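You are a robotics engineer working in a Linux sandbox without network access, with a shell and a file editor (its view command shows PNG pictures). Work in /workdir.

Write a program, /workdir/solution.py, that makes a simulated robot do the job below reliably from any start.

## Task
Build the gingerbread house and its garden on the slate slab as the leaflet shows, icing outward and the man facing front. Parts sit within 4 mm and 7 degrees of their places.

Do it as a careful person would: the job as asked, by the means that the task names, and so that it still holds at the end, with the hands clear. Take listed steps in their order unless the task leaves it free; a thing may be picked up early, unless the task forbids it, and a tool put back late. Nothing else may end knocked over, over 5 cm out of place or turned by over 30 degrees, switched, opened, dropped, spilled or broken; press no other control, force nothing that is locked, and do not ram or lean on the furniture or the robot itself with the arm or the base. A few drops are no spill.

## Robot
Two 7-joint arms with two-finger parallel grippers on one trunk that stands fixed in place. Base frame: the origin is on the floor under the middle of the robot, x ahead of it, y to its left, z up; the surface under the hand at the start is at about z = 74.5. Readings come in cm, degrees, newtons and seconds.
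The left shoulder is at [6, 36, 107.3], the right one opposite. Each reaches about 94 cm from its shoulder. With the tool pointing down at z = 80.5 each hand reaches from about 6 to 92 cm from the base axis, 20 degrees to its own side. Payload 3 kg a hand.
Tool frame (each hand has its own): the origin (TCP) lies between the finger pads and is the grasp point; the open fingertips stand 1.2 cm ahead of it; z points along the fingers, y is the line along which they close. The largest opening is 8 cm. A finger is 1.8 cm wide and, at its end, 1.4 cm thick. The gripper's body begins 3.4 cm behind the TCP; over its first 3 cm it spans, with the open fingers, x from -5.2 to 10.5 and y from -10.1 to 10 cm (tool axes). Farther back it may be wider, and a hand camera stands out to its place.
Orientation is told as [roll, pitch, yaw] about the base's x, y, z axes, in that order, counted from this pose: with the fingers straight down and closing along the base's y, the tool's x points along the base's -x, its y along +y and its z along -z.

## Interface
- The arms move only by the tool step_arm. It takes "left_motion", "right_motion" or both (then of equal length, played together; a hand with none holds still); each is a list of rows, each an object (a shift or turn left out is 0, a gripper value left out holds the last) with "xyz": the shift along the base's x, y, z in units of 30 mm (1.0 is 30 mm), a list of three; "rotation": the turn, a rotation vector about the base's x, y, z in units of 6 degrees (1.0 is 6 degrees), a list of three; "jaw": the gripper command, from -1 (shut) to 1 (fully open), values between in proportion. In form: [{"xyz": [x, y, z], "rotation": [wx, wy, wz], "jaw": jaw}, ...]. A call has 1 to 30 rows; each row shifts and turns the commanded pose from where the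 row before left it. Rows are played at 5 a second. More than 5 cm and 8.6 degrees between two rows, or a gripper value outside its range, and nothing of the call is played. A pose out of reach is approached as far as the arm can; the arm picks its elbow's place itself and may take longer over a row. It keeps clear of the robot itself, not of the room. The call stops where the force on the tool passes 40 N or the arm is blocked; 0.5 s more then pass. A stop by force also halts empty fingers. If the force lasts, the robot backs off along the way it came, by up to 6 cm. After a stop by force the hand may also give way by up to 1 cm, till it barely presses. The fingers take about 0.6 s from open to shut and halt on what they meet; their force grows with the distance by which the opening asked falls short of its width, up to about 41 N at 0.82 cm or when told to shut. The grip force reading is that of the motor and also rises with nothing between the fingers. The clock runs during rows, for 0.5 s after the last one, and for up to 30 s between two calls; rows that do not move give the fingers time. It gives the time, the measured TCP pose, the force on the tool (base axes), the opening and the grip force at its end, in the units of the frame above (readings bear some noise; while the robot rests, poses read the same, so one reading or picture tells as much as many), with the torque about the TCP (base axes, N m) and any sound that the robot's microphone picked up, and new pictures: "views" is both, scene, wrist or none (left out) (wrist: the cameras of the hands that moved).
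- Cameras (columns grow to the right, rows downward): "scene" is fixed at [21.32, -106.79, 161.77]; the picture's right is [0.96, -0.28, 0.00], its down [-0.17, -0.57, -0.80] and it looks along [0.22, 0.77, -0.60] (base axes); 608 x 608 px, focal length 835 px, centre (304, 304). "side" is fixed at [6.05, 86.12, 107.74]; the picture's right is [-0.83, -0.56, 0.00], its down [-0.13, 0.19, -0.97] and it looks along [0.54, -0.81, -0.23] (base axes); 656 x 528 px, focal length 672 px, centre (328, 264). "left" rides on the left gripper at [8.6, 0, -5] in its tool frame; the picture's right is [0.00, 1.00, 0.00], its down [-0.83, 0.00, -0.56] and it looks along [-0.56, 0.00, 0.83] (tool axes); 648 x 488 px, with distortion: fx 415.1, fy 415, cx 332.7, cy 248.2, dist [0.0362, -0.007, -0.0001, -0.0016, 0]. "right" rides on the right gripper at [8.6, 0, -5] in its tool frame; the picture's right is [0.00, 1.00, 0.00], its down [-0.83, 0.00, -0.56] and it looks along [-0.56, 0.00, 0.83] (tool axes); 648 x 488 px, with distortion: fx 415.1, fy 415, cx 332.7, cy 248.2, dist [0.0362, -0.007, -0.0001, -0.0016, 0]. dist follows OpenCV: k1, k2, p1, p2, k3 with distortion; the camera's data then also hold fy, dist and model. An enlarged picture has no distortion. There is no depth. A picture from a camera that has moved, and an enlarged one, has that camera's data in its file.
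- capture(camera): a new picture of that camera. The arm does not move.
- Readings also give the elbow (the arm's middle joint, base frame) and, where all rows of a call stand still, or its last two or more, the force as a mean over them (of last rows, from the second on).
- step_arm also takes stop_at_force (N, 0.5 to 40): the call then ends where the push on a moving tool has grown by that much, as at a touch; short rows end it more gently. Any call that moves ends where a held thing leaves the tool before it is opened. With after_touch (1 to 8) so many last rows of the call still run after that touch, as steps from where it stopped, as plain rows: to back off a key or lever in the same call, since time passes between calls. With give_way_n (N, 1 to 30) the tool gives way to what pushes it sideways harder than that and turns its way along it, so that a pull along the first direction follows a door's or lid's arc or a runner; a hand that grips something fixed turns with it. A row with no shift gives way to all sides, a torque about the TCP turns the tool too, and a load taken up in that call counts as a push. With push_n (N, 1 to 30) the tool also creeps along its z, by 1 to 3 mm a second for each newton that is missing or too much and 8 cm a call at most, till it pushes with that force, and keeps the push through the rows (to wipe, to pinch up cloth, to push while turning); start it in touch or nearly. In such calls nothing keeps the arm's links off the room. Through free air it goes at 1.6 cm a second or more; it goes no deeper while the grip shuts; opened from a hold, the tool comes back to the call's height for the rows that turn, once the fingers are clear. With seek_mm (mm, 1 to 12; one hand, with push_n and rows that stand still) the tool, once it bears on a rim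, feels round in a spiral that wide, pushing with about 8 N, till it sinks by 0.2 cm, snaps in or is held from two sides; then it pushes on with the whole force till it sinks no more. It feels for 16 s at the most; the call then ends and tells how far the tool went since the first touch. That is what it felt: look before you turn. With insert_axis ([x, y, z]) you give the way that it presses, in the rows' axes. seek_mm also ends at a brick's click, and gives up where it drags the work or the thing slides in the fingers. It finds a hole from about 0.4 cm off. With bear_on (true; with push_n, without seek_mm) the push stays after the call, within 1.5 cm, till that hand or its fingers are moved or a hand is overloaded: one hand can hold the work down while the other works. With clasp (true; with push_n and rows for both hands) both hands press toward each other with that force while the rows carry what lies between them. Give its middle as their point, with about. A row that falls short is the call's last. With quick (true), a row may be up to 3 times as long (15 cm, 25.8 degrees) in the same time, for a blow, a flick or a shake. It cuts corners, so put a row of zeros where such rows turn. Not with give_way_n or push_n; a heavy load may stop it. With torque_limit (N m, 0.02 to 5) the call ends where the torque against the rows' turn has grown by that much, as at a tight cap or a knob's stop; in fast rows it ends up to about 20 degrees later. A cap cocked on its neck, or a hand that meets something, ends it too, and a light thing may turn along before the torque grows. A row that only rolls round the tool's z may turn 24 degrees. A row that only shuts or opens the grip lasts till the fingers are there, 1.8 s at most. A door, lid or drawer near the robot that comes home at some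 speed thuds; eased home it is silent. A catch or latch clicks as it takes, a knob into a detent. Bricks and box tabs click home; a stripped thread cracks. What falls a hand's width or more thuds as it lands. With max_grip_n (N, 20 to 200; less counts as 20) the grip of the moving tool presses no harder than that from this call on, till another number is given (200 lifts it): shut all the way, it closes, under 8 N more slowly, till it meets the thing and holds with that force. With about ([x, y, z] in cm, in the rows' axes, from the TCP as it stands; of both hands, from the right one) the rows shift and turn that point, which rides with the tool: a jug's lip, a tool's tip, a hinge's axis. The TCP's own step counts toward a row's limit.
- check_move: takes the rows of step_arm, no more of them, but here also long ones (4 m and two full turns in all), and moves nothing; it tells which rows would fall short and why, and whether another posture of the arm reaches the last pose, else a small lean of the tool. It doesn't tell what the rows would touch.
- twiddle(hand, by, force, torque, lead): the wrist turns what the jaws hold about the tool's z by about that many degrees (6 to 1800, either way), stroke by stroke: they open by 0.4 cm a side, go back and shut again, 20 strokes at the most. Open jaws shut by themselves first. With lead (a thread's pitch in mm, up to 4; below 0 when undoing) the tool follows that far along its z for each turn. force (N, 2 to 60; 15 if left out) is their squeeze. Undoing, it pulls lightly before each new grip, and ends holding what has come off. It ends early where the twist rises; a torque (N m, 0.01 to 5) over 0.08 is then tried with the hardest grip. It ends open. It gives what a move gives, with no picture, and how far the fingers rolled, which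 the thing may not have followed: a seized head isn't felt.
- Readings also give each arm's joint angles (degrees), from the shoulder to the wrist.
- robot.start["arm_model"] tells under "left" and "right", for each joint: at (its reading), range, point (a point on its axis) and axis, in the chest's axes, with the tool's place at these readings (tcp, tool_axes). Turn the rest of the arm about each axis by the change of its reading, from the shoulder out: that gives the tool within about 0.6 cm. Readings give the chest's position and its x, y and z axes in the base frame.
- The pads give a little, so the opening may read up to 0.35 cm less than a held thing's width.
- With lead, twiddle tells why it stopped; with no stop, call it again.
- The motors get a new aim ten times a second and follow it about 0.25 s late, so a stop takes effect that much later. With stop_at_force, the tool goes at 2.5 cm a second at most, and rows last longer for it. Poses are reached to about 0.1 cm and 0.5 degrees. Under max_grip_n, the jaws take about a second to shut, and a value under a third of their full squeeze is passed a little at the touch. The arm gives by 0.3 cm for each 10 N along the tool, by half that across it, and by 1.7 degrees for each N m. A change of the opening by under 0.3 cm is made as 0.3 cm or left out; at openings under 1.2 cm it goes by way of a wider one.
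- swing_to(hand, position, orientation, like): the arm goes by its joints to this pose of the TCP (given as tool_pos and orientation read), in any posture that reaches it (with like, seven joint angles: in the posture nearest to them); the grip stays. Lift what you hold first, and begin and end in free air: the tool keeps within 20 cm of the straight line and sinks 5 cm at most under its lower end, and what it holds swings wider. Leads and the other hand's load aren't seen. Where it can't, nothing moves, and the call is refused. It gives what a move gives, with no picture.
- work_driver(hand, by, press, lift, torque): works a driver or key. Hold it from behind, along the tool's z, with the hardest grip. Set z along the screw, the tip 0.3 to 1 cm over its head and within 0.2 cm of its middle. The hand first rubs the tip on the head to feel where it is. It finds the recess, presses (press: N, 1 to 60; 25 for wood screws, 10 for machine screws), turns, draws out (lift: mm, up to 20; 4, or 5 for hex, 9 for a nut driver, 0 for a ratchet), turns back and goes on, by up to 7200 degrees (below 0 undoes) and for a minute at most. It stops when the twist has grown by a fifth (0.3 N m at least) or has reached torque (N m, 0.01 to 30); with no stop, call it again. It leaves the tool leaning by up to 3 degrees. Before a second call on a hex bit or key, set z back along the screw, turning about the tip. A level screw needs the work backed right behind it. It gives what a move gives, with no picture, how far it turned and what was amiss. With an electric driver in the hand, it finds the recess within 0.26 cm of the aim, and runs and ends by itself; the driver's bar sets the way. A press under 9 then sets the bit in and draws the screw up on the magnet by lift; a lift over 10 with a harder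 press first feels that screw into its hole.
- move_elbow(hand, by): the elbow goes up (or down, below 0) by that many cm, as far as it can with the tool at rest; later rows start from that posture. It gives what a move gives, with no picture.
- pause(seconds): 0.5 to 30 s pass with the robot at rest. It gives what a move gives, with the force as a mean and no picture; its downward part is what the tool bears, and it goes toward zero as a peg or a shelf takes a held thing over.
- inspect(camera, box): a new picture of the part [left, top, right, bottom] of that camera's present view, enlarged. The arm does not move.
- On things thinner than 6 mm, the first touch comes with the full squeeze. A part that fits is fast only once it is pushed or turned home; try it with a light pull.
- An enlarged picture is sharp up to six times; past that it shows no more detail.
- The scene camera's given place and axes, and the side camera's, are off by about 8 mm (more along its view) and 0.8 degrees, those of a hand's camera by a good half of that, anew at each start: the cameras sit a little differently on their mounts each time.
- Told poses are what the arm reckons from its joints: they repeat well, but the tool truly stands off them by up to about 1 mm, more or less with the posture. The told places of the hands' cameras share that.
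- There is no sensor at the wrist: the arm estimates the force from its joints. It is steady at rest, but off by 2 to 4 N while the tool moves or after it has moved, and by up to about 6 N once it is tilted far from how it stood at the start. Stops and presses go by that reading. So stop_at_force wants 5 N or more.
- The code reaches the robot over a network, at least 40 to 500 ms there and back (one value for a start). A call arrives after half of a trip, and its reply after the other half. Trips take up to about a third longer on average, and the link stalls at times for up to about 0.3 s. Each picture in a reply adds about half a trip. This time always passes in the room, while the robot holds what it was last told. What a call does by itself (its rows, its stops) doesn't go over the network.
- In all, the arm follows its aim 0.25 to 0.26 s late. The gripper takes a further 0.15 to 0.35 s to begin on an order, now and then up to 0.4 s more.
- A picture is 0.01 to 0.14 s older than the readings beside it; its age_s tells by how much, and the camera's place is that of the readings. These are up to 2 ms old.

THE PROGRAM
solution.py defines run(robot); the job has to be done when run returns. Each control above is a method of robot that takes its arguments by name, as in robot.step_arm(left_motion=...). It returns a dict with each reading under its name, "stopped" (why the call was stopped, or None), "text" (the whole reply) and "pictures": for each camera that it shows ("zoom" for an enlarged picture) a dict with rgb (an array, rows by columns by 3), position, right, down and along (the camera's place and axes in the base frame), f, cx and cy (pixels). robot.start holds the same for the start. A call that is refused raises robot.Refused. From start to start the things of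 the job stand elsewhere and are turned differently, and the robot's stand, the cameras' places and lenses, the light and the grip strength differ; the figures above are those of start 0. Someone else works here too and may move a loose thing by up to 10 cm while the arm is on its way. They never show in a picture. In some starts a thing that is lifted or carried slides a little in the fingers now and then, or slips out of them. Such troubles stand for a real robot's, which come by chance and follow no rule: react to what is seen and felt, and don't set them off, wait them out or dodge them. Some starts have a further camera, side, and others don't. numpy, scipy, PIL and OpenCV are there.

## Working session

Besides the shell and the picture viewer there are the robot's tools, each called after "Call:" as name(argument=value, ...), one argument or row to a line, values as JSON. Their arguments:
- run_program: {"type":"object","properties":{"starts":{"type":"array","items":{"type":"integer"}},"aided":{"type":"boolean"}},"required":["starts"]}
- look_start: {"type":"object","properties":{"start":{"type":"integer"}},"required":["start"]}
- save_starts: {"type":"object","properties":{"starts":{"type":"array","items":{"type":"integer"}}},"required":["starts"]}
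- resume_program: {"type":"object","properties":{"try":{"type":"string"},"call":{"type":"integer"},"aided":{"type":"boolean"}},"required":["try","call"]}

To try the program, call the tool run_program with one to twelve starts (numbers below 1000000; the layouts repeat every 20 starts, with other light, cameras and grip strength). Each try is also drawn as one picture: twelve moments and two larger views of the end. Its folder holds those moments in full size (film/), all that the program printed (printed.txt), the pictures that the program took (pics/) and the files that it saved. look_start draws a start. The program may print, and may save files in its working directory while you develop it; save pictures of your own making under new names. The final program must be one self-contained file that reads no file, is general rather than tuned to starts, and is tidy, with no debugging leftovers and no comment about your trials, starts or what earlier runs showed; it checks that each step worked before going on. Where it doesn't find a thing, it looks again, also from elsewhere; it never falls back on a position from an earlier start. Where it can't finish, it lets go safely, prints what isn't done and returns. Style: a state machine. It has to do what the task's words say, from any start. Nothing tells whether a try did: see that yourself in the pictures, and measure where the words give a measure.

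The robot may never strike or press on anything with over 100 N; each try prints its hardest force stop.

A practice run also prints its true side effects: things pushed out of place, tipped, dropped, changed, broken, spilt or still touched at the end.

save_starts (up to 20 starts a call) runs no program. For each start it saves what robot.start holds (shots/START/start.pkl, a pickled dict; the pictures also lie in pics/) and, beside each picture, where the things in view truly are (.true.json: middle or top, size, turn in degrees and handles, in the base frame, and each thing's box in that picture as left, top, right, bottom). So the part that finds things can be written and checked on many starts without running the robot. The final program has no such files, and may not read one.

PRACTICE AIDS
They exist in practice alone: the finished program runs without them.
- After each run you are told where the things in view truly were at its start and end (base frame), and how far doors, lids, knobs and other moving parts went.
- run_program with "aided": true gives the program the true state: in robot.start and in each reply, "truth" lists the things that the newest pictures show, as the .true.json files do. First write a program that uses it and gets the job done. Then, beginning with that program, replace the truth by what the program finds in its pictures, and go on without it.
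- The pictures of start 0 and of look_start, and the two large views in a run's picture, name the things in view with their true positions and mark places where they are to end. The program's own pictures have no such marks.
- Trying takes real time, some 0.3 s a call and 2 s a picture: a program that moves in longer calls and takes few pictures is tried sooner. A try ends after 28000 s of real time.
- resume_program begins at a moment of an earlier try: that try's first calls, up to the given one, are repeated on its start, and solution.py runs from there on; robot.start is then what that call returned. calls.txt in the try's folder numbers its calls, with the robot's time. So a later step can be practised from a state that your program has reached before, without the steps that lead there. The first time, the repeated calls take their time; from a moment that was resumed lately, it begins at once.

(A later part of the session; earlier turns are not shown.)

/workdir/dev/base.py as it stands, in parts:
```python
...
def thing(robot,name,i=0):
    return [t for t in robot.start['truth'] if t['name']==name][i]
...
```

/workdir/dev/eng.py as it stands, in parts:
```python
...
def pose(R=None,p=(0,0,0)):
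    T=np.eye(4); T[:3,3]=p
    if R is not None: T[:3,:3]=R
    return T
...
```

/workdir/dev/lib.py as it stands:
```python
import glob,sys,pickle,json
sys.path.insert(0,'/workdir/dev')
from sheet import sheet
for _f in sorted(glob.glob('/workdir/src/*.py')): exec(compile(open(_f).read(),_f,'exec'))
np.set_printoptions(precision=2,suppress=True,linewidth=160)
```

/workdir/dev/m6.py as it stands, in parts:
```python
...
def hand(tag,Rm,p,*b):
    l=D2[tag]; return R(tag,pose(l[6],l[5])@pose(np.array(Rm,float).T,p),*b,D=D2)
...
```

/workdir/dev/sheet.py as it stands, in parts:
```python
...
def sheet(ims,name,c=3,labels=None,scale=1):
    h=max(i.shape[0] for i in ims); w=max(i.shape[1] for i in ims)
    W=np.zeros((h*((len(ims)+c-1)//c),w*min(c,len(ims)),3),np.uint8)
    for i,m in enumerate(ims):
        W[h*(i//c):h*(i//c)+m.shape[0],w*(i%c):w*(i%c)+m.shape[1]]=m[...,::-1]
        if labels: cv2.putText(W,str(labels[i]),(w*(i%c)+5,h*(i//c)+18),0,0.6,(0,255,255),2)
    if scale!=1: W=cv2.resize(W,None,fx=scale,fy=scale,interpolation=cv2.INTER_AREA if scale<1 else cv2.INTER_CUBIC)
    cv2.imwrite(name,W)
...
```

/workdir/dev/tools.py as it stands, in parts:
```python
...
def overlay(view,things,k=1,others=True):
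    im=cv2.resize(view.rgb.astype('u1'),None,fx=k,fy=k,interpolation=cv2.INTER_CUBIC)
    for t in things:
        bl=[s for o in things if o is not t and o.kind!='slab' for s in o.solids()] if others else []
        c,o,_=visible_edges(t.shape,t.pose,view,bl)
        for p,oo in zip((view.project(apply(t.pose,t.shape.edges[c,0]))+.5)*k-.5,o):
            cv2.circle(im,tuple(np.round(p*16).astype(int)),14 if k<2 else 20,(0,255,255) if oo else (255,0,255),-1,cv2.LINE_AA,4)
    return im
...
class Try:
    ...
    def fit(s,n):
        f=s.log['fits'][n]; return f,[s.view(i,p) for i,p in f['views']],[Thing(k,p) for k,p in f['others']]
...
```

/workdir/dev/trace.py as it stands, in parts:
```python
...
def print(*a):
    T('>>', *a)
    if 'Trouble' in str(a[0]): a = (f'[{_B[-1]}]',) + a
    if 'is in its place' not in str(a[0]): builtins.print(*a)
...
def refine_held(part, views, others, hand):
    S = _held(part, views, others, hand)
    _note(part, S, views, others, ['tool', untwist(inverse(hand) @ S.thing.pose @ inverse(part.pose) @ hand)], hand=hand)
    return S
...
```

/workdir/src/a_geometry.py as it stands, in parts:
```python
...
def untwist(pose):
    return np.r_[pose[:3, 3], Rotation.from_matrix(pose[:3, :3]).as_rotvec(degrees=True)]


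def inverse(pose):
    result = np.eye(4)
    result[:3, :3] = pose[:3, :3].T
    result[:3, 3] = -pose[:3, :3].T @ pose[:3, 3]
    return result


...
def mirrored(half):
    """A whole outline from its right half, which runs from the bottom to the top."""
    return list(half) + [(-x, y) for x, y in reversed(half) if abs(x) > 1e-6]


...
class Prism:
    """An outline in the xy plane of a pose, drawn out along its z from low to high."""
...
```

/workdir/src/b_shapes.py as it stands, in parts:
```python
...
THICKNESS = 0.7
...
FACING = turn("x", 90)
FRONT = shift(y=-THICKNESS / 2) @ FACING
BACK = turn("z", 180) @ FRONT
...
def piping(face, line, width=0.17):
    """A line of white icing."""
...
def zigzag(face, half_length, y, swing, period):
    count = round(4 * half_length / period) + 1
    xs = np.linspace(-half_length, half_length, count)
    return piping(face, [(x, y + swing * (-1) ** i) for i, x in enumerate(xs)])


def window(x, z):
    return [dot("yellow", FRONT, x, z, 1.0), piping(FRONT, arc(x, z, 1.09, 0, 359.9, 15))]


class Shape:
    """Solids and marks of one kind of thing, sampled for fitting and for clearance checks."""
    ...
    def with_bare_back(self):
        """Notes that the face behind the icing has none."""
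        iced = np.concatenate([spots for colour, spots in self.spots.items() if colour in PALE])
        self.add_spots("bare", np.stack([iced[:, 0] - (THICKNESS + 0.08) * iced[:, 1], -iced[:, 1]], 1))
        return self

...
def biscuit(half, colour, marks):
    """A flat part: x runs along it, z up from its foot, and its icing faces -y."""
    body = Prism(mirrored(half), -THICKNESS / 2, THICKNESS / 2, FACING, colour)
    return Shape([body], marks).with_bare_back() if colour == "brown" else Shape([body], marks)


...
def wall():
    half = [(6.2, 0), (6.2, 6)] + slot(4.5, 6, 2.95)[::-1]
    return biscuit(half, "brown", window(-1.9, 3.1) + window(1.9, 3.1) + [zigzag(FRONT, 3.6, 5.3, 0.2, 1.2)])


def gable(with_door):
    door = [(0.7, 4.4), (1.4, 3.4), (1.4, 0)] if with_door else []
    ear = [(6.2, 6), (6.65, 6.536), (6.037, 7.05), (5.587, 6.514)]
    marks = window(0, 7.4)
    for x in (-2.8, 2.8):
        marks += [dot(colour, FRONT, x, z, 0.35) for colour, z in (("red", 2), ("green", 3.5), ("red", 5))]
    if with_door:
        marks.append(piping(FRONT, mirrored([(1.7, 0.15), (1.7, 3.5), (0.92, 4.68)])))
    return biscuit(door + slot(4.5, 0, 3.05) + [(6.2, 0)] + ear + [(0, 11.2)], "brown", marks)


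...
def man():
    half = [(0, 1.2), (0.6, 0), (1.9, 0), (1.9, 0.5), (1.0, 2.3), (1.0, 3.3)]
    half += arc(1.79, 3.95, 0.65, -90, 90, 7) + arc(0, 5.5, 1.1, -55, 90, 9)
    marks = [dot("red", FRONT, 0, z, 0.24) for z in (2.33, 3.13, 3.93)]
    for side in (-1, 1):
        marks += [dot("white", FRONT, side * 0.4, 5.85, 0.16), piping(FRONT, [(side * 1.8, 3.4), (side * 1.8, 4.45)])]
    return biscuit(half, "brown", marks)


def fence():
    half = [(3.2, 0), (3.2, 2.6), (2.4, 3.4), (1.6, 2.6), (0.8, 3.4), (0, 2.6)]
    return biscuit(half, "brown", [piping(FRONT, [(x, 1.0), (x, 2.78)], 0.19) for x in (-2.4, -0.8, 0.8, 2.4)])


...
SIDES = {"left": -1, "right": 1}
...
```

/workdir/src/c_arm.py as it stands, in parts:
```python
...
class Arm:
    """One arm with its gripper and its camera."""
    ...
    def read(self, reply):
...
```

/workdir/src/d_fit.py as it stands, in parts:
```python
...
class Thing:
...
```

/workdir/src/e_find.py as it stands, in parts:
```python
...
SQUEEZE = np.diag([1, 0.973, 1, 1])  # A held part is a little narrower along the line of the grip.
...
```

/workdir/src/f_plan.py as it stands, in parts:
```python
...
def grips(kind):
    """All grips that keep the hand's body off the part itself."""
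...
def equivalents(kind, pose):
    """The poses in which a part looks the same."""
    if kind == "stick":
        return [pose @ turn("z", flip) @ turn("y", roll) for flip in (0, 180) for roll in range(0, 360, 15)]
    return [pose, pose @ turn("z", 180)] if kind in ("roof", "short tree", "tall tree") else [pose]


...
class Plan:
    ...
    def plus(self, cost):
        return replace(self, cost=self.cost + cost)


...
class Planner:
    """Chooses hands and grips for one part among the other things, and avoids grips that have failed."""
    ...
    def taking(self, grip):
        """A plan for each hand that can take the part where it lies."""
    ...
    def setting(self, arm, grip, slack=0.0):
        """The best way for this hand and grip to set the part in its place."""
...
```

View /tmp/s.png

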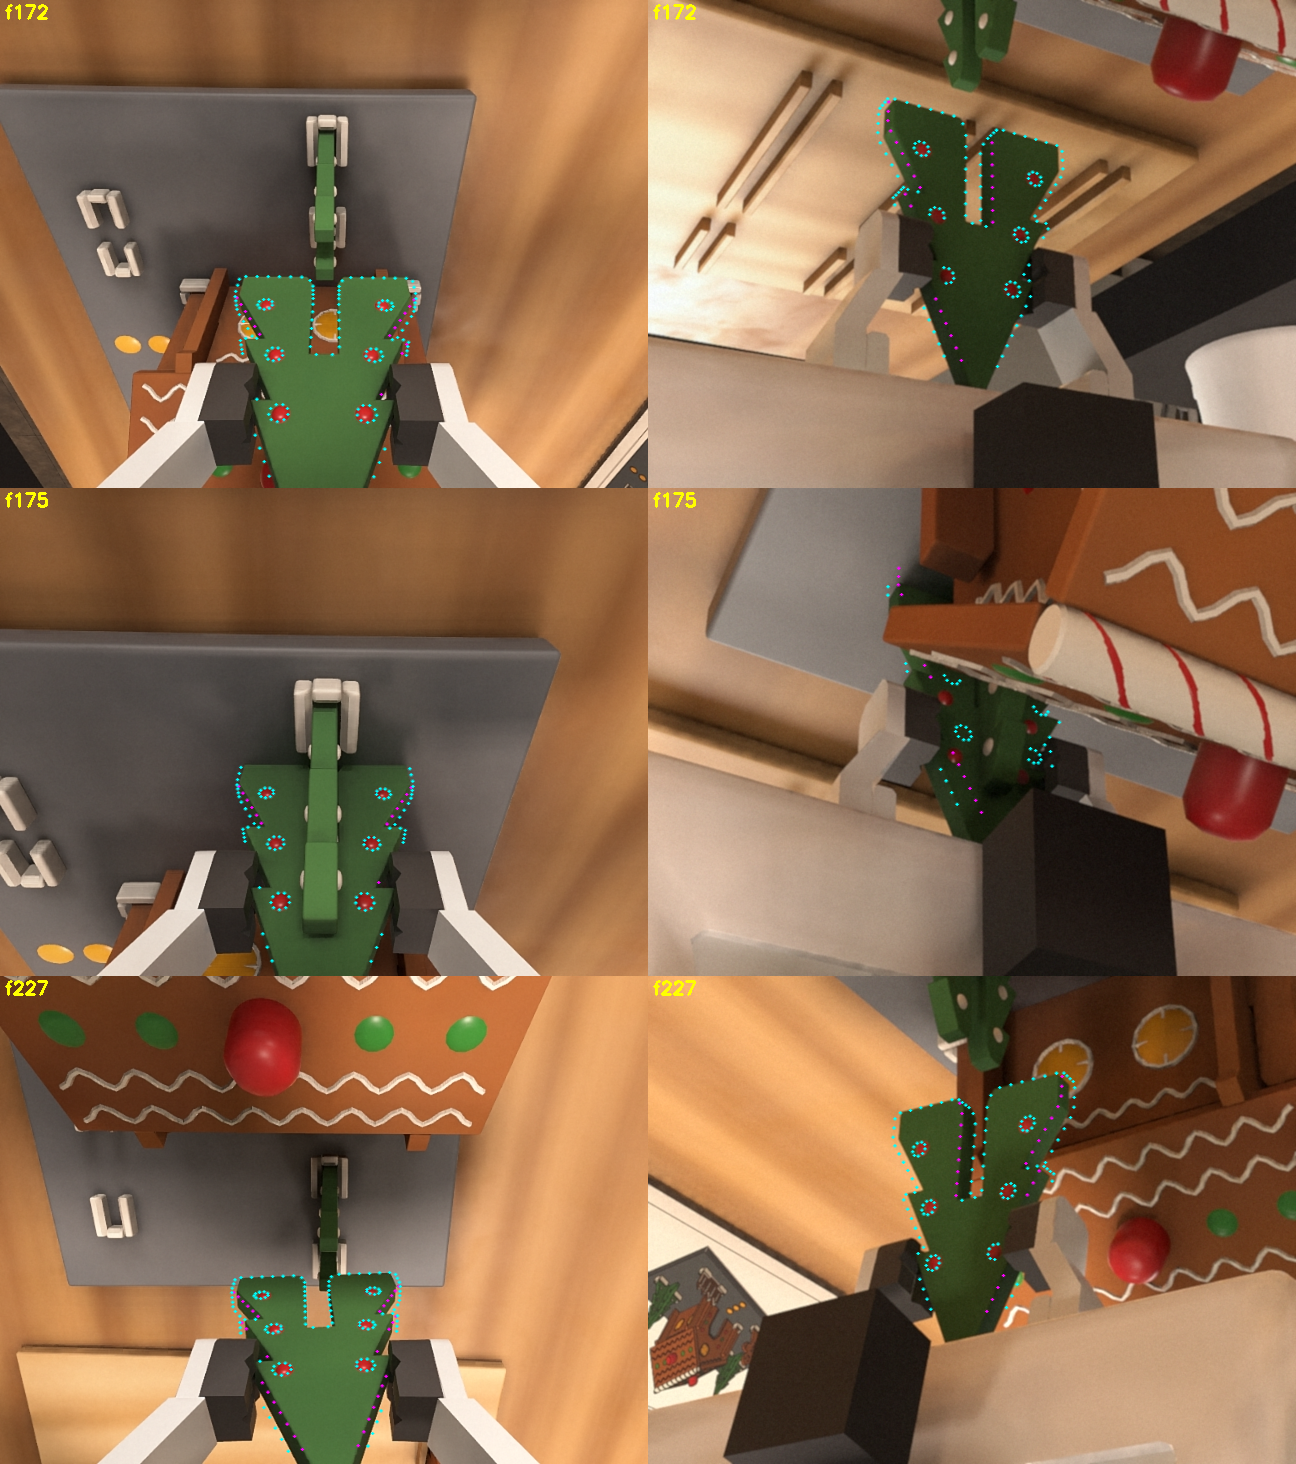

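View /tmp/s2.png

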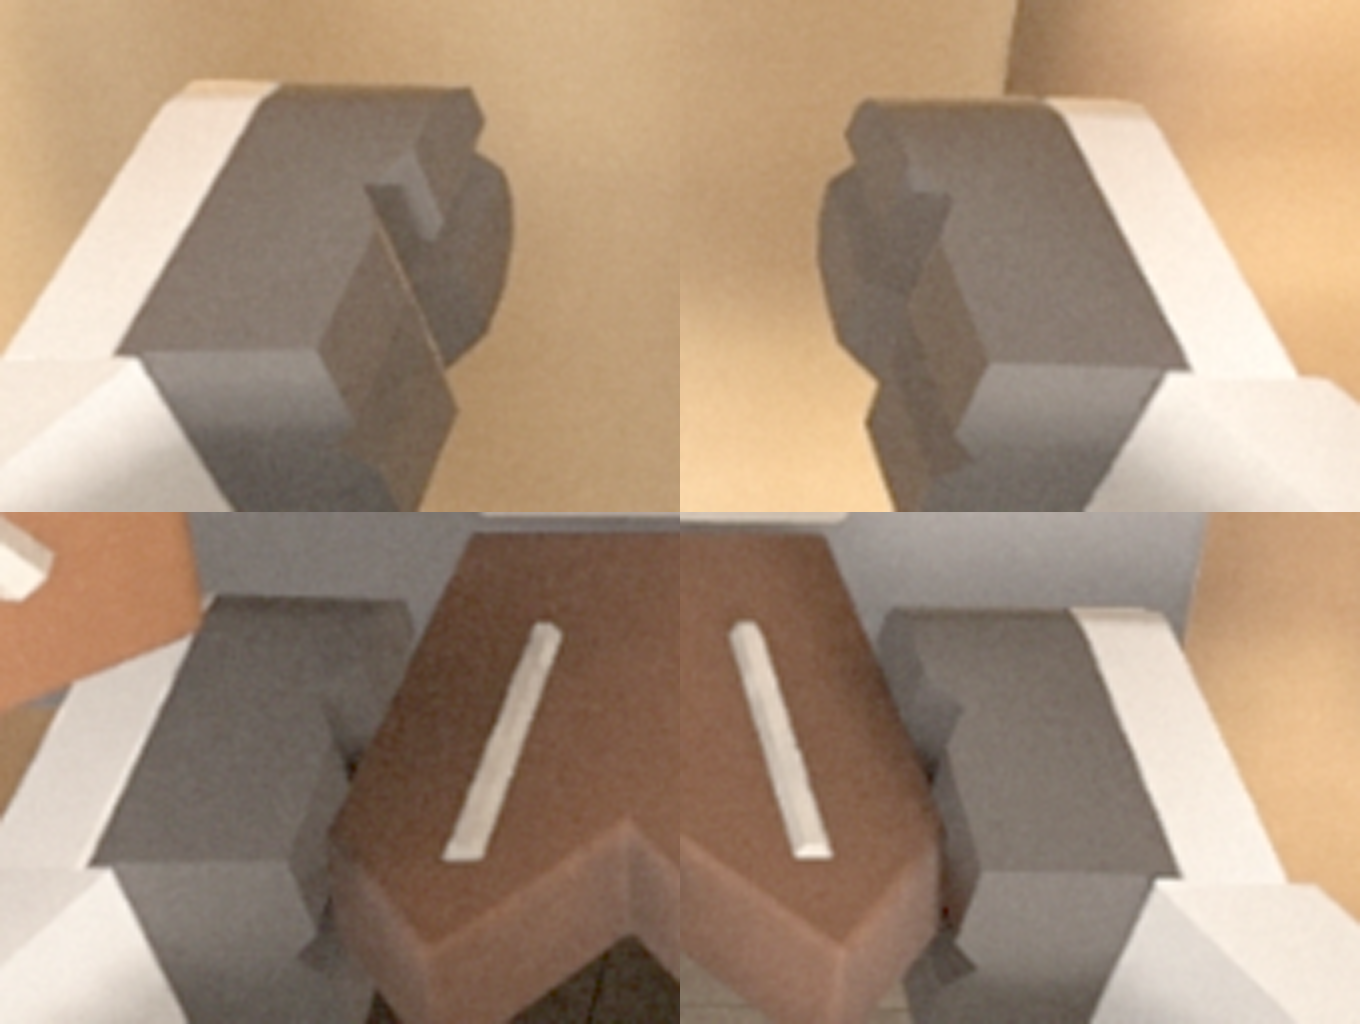

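```bash
cd /workdir && export PYTHONPATH=dev:$PYTHONPATH; python3 - <<'E'
p='/workdir/src/b_shapes.py'; s=open(p).read()
s=s.replace('''    return biscuit(half, "brown", [piping(FRONT, [(x, 1.0), (x, 2.78)], 0.19) for x in (-2.4, -0.8, 0.8, 2.4)])''','''    marks = [piping(face, [(x, 1.0), (x, 2.78)], 0.19) for face in (FRONT, BACK) for x in (-2.4, -0.8, 0.8, 2.4)]
    return biscuit(half, "brown", marks)''')
s=s.replace('''    """A flat part: x runs along it, z up from its foot, and its icing faces -y."""
    body = Prism(mirrored(half), -THICKNESS / 2, THICKNESS / 2, FACING, colour)
    return Shape([body], marks).with_bare_back() if colour == "brown" else Shape([body], marks)''','''    """A flat part: x runs along it, z up from its foot, and its front faces -y."""
    return Shape([Prism(mirrored(half), -THICKNESS / 2, THICKNESS / 2, FACING, colour)], marks)''')
s=s.replace('''    return biscuit(half, "brown", window(-1.9, 3.1) + window(1.9, 3.1) + [zigzag(FRONT, 3.6, 5.3, 0.2, 1.2)])''','''    marks = window(-1.9, 3.1) + window(1.9, 3.1) + [zigzag(FRONT, 3.6, 5.3, 0.2, 1.2)]
    return biscuit(half, "brown", marks).with_bare_back()''')
s=s.replace('''+ [(0, 11.2)], "brown", marks)''','''+ [(0, 11.2)], "brown", marks).with_bare_back()''')
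s=s.replace('''piping(FRONT, [(side * 1.8, 3.4), (side * 1.8, 4.45)])]
    return biscuit(half, "brown", marks)''','''piping(FRONT, [(side * 1.8, 3.4), (side * 1.8, 4.45)])]
    return biscuit(half, "brown", marks).with_bare_back()''')
open(p,'w').write(s)
E
python3 - <<'E'
from tools import *
ims=[];lab=[]
for run,ns in (('011_start3',(184,202)),('011_start4',(207,210))):
    R=Try(run)
    for n in ns:
        f,V,O=R.fit(n); part=Thing(f['kind'],f['pose']); hand=f['hand']
        S=refine_held(part,V,O,hand)
        print(run,n,round(S.agreement,2),round(S.seen),untwist(inverse(hand)@S.thing.pose@inverse(part.pose)@hand))
        t=Thing(part.kind,hand@SQUEEZE@inverse(hand)@S.thing.pose)
        ims+=[overlay(v,[t]) for v in V]; lab+=[f'{run} {n}']*2
sheet(ims,'/tmp/s.png',2,lab,0.8)
E
```

```text
011_start3 184 0.63 123 [-0.12 -0.05 -0.    0.51 -1.32  0.25]
011_start3 202 0.62 166 [  0.38  -0.02   0.38   0.47 -14.36   0.26]
011_start4 207 0.67 158 [-0.3  -0.08  0.09 -0.38 -0.44 -0.67]
011_start4 210 0.63 132 [-0.01 -0.03 -0.04  0.31  0.55 -0.75]
```

View /tmp/s.png

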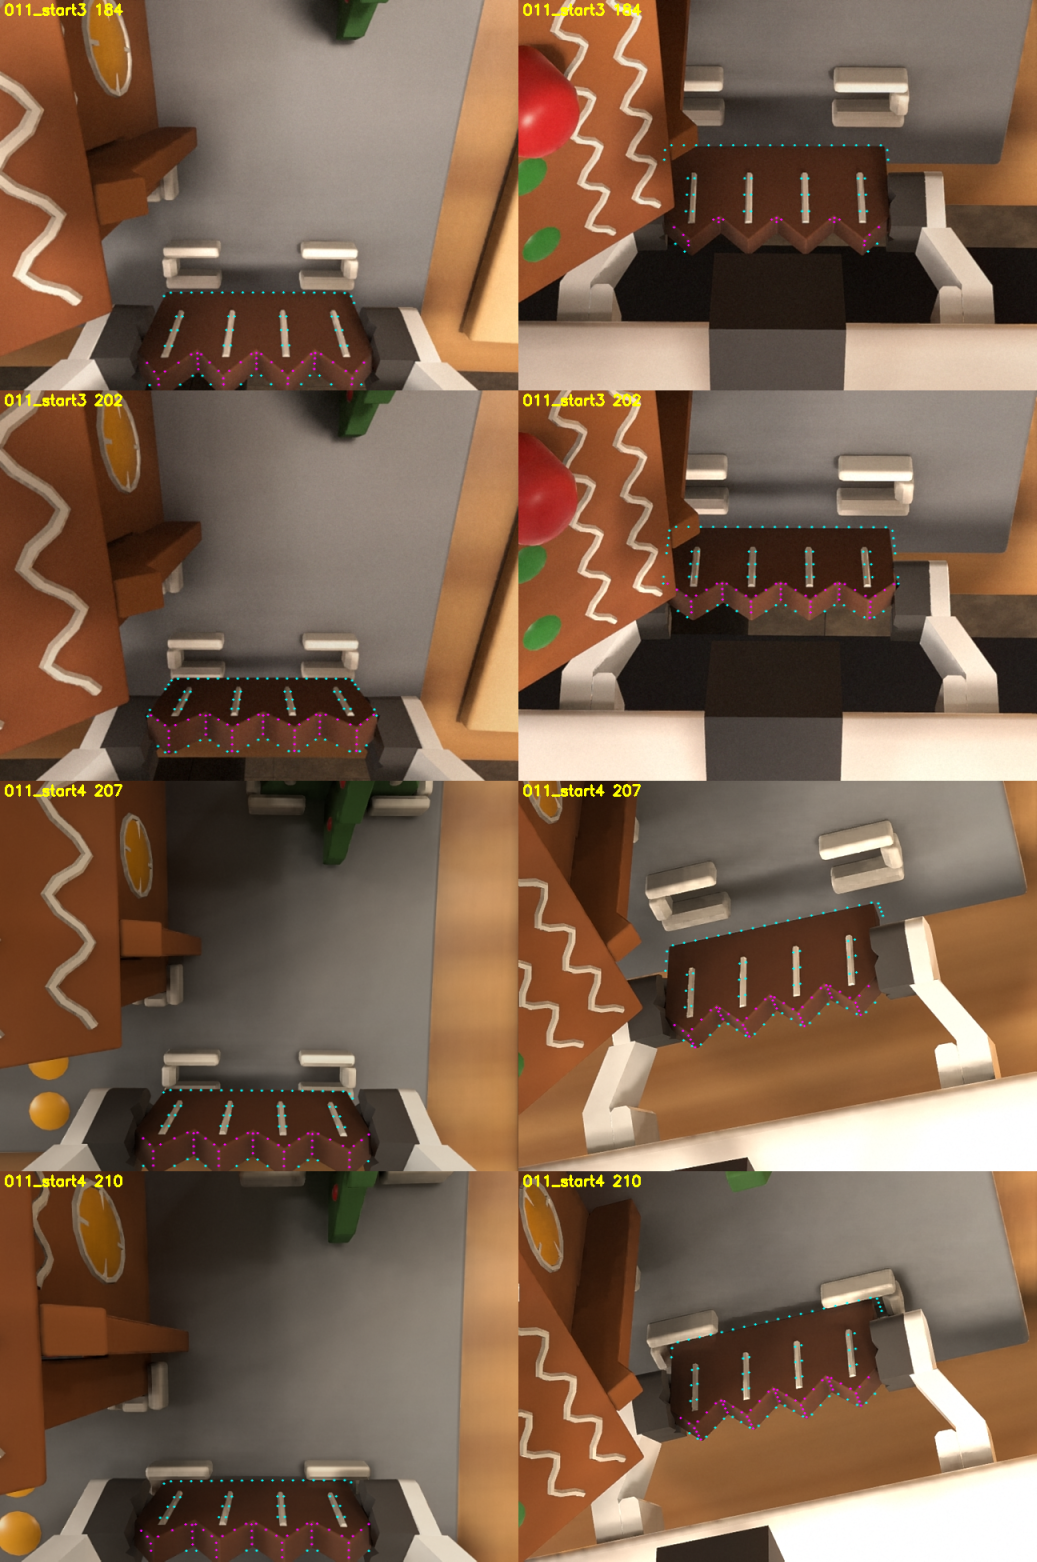

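```bash
cd /workdir && export PYTHONPATH=dev:$PYTHONPATH; sed -i 's/if kind in ("roof", "short tree", "tall tree") else/if kind in ("roof", "short tree", "tall tree", "fence") else/' src/f_plan.py; cat >> dev/tools.py <<'E'
def arms_of(start):
    st=pickle.load(open(f"/workdir/shots/{start%20}/start.pkl",'rb'))
    class R: start=st
    return [Arm(R,k) for k in SIDES]
def planner_of(R,n):
    p=R.log['plans'][n]
    return Planner(arms_of(int(R.dir.split('start')[-1].split('_')[0])),Thing(*p['part']),p['goal'],p['rise'],[Thing(*x) for x in p['others']],[])
E
python3 - <<'E'
from tools import *
R=Try('011_start2')
n=[i for i,p in enumerate(R.log['plans']) if p['name']=='fetch'][0]
P=planner_of(R,n)
t=time.time()
plans=[plan.plus(P.costs[i]) for i in np.flatnonzero(P.pick_slants<np.inf) for plan in P.taking(P.grips[i])]
plans.sort(key=lambda p:p.cost)
print(len(P.grips),len(plans),time.time()-t)
for p in plans[:12]: print(p.arm.side,p.grip.pose[:3,3],p.grip.pose[:3,2],p.grip.width,round(p.cost,1))
for arm in P.arms:
    S=[(P.setting(arm,P.grips[i]).cost+P.costs[i],P.grips[i]) for i in np.flatnonzero(P.place_slants<np.inf)]
    S=sorted([s for s in S if s[0]<np.inf],key=lambda s:s[0]); print(arm.side,len(S),time.time()-t)
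    for c,g in S[:400]:
        if g.width<1 or c<S[6][0]: print('  ',round(c,1),g.pose[:3,3],g.pose[:3,2],g.pose[:3,0],g.width)
E
```

```text
4272 26 4.482486248016357
right [ 0.8  -0.95  1.7 ] [ 0.  1. -0.] 3.4 5.0
right [-0.8  -0.95  1.7 ] [ 0.  1. -0.] 3.4 5.0
right [-0.8  -0.95  1.7 ] [ 0.  1. -0.] 3.4 5.0
right [ 0.8  -1.05  1.7 ] [ 0.  1. -0.] 3.4 5.5
right [-0.8  -1.05  1.7 ] [ 0.  1. -0.] 3.4 5.5
right [-0.8  -1.05  1.7 ] [ 0.  1. -0.] 3.4 5.5
right [-0.   -0.95  2.  ] [0. 1. 0.] 6.4 5.8
right [-0.   -0.95  2.  ] [0. 1. 0.] 6.4 5.8
right [ 1.07 -1.01  1.7 ] [-0.26  0.97 -0.  ] 3.4 5.9
right [ 0.53 -1.01  1.7 ] [ 0.26  0.97 -0.  ] 3.4 5.9
right [ 0.53 -1.01  1.7 ] [ 0.26  0.97 -0.  ] 3.4 5.9
right [-0.53 -1.01  1.7 ] [-0.26  0.97 -0.  ] 3.4 5.9
left 182 30.92682456970215
   2.5 [0.   0.09 2.34] [-0.   -0.26 -0.97] [-0.   -0.97  0.26] 6.4
   2.5 [-0.   -0.09  2.34] [ 0.    0.26 -0.97] [0.   0.97 0.26] 6.4
   2.6 [0.   0.17 2.63] [-0.   -0.26 -0.97] [-0.   -0.97  0.26] 6.4
   2.6 [-0.   -0.17  2.63] [ 0.    0.26 -0.97] [0.   0.97 0.26] 6.4
   2.8 [0.   0.17 2.63] [-0.   -0.26 -0.97] [ 0.    0.97 -0.26] 6.4
   2.8 [-0.   -0.17  2.63] [ 0.    0.26 -0.97] [-0.   -0.97 -0.26] 6.4
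   5.0 [0.   0.   3.25] [ 0.  0. -1.] [-1.  0. -0.] 0.7
   5.0 [0.   0.   3.25] [-0.  0. -1.] [ 1. -0. -0.] 0.7
   6.2 [-3.32  0.    2.62] [ 0.5   0.   -0.87] [ 0.87 -0.    0.5 ] 0.7
   6.4 [-3.32  0.    2.02] [ 0.5   0.   -0.87] [ 0.87 -0.    0.5 ] 0.7
   6.4 [3.33 0.   2.62] [-0.5   0.   -0.87] [-0.87  0.    0.5 ] 0.7
   6.7 [3.33 0.   2.02] [-0.5   0.   -0.87] [-0.87  0.    0.5 ] 0.7
right 172 56.21320390701294
   2.8 [0.   0.17 2.3 ] [-0.   -0.5  -0.87] [-0.   -0.87  0.5 ] 6.4
   2.8 [-0.   -0.18  2.3 ] [ 0.    0.5  -0.87] [0.   0.87 0.5 ] 6.4
   2.9 [0.   0.32 2.56] [-0.   -0.5  -0.87] [-0.   -0.87  0.5 ] 6.4
   2.9 [-0.   -0.33  2.56] [ 0.    0.5  -0.87] [0.   0.87 0.5 ] 6.4
   3.3 [0.   0.46 2.46] [-0.   -0.71 -0.71] [-0.   -0.71  0.71] 6.4
   3.3 [-0.   -0.46  2.46] [ 0.    0.71 -0.71] [0.   0.71 0.71] 6.4
   4.6 [-2.58  0.    2.58] [ 0.71  0.   -0.71] [ 0.71 -0.    0.71] 0.7
   4.7 [-3.38  0.    2.58] [ 0.71  0.   -0.71] [ 0.71 -0.    0.71] 0.7
   4.8 [2.58 0.   2.58] [-0.71  0.   -0.71] [-0.71  0.    0.71] 0.7
   5.0 [-2.58  0.    3.18] [ 0.71  0.   -0.71] [ 0.71 -0.    0.71] 0.7
   5.0 [3.38 0.   2.58] [-0.71  0.   -0.71] [-0.71  0.    0.71] 0.7
   5.0 [0.   0.   3.25] [-0.  0. -1.] [ 1. -0. -0.] 0.7
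   5.0 [0.   0.   3.25] [ 0.  0. -1.] [-1.  0. -0.] 0.7
   5.1 [2.58 0.   3.18] [-0.71  0.   -0.71] [-0.71  0.    0.71] 0.7
   5.3 [-2.58  0.    1.98] [ 0.71  0.   -0.71] [ 0.71 -0.    0.71] 0.7
   5.6 [2.58 0.   1.98] [-0.71  0.   -0.71] [-0.71  0.    0.71] 0.7
   6.1 [-2.58  0.    3.18] [ 0.71  0.   -0.71] [-0.71  0.   -0.71] 0.7
   6.1 [-3.38  0.    1.98] [ 0.71  0.   -0.71] [ 0.71 -0.    0.71] 0.7
   6.2 [-3.32  0.    2.62] [ 0.5   0.   -0.87] [ 0.87 -0.    0.5 ] 0.7
   6.2 [-3.32  0.    2.62] [ 0.5   0.   -0.87] [-0.87  0.   -0.5 ] 0.7
   6.2 [2.58 0.   3.18] [-0.71  0.   -0.71] [ 0.71 -0.   -0.71] 0.7
   6.4 [3.38 0.   1.98] [-0.71  0.   -0.71] [-0.71  0.    0.71] 0.7
   6.4 [-3.32  0.    2.02] [ 0.5   0.   -0.87] [ 0.87 -0.    0.5 ] 0.7
   6.4 [-3.32  0.    2.02] [ 0.5   0.   -0.87] [-0.87  0.   -0.5 ] 0.7
   6.4 [3.33 0.   2.62] [-0.5   0.   -0.87] [ 0.87 -0.   -0.5 ] 0.7
   6.4 [3.33 0.   2.62] [-0.5   0.   -0.87] [-0.87  0.    0.5 ] 0.7
   6.7 [3.33 0.   2.02] [-0.5   0.   -0.87] [ 0.87 -0.   -0.5 ] 0.7
   6.7 [3.33 0.   2.02] [-0.5   0.   -0.87] [-0.87  0.    0.5 ] 0.7
```

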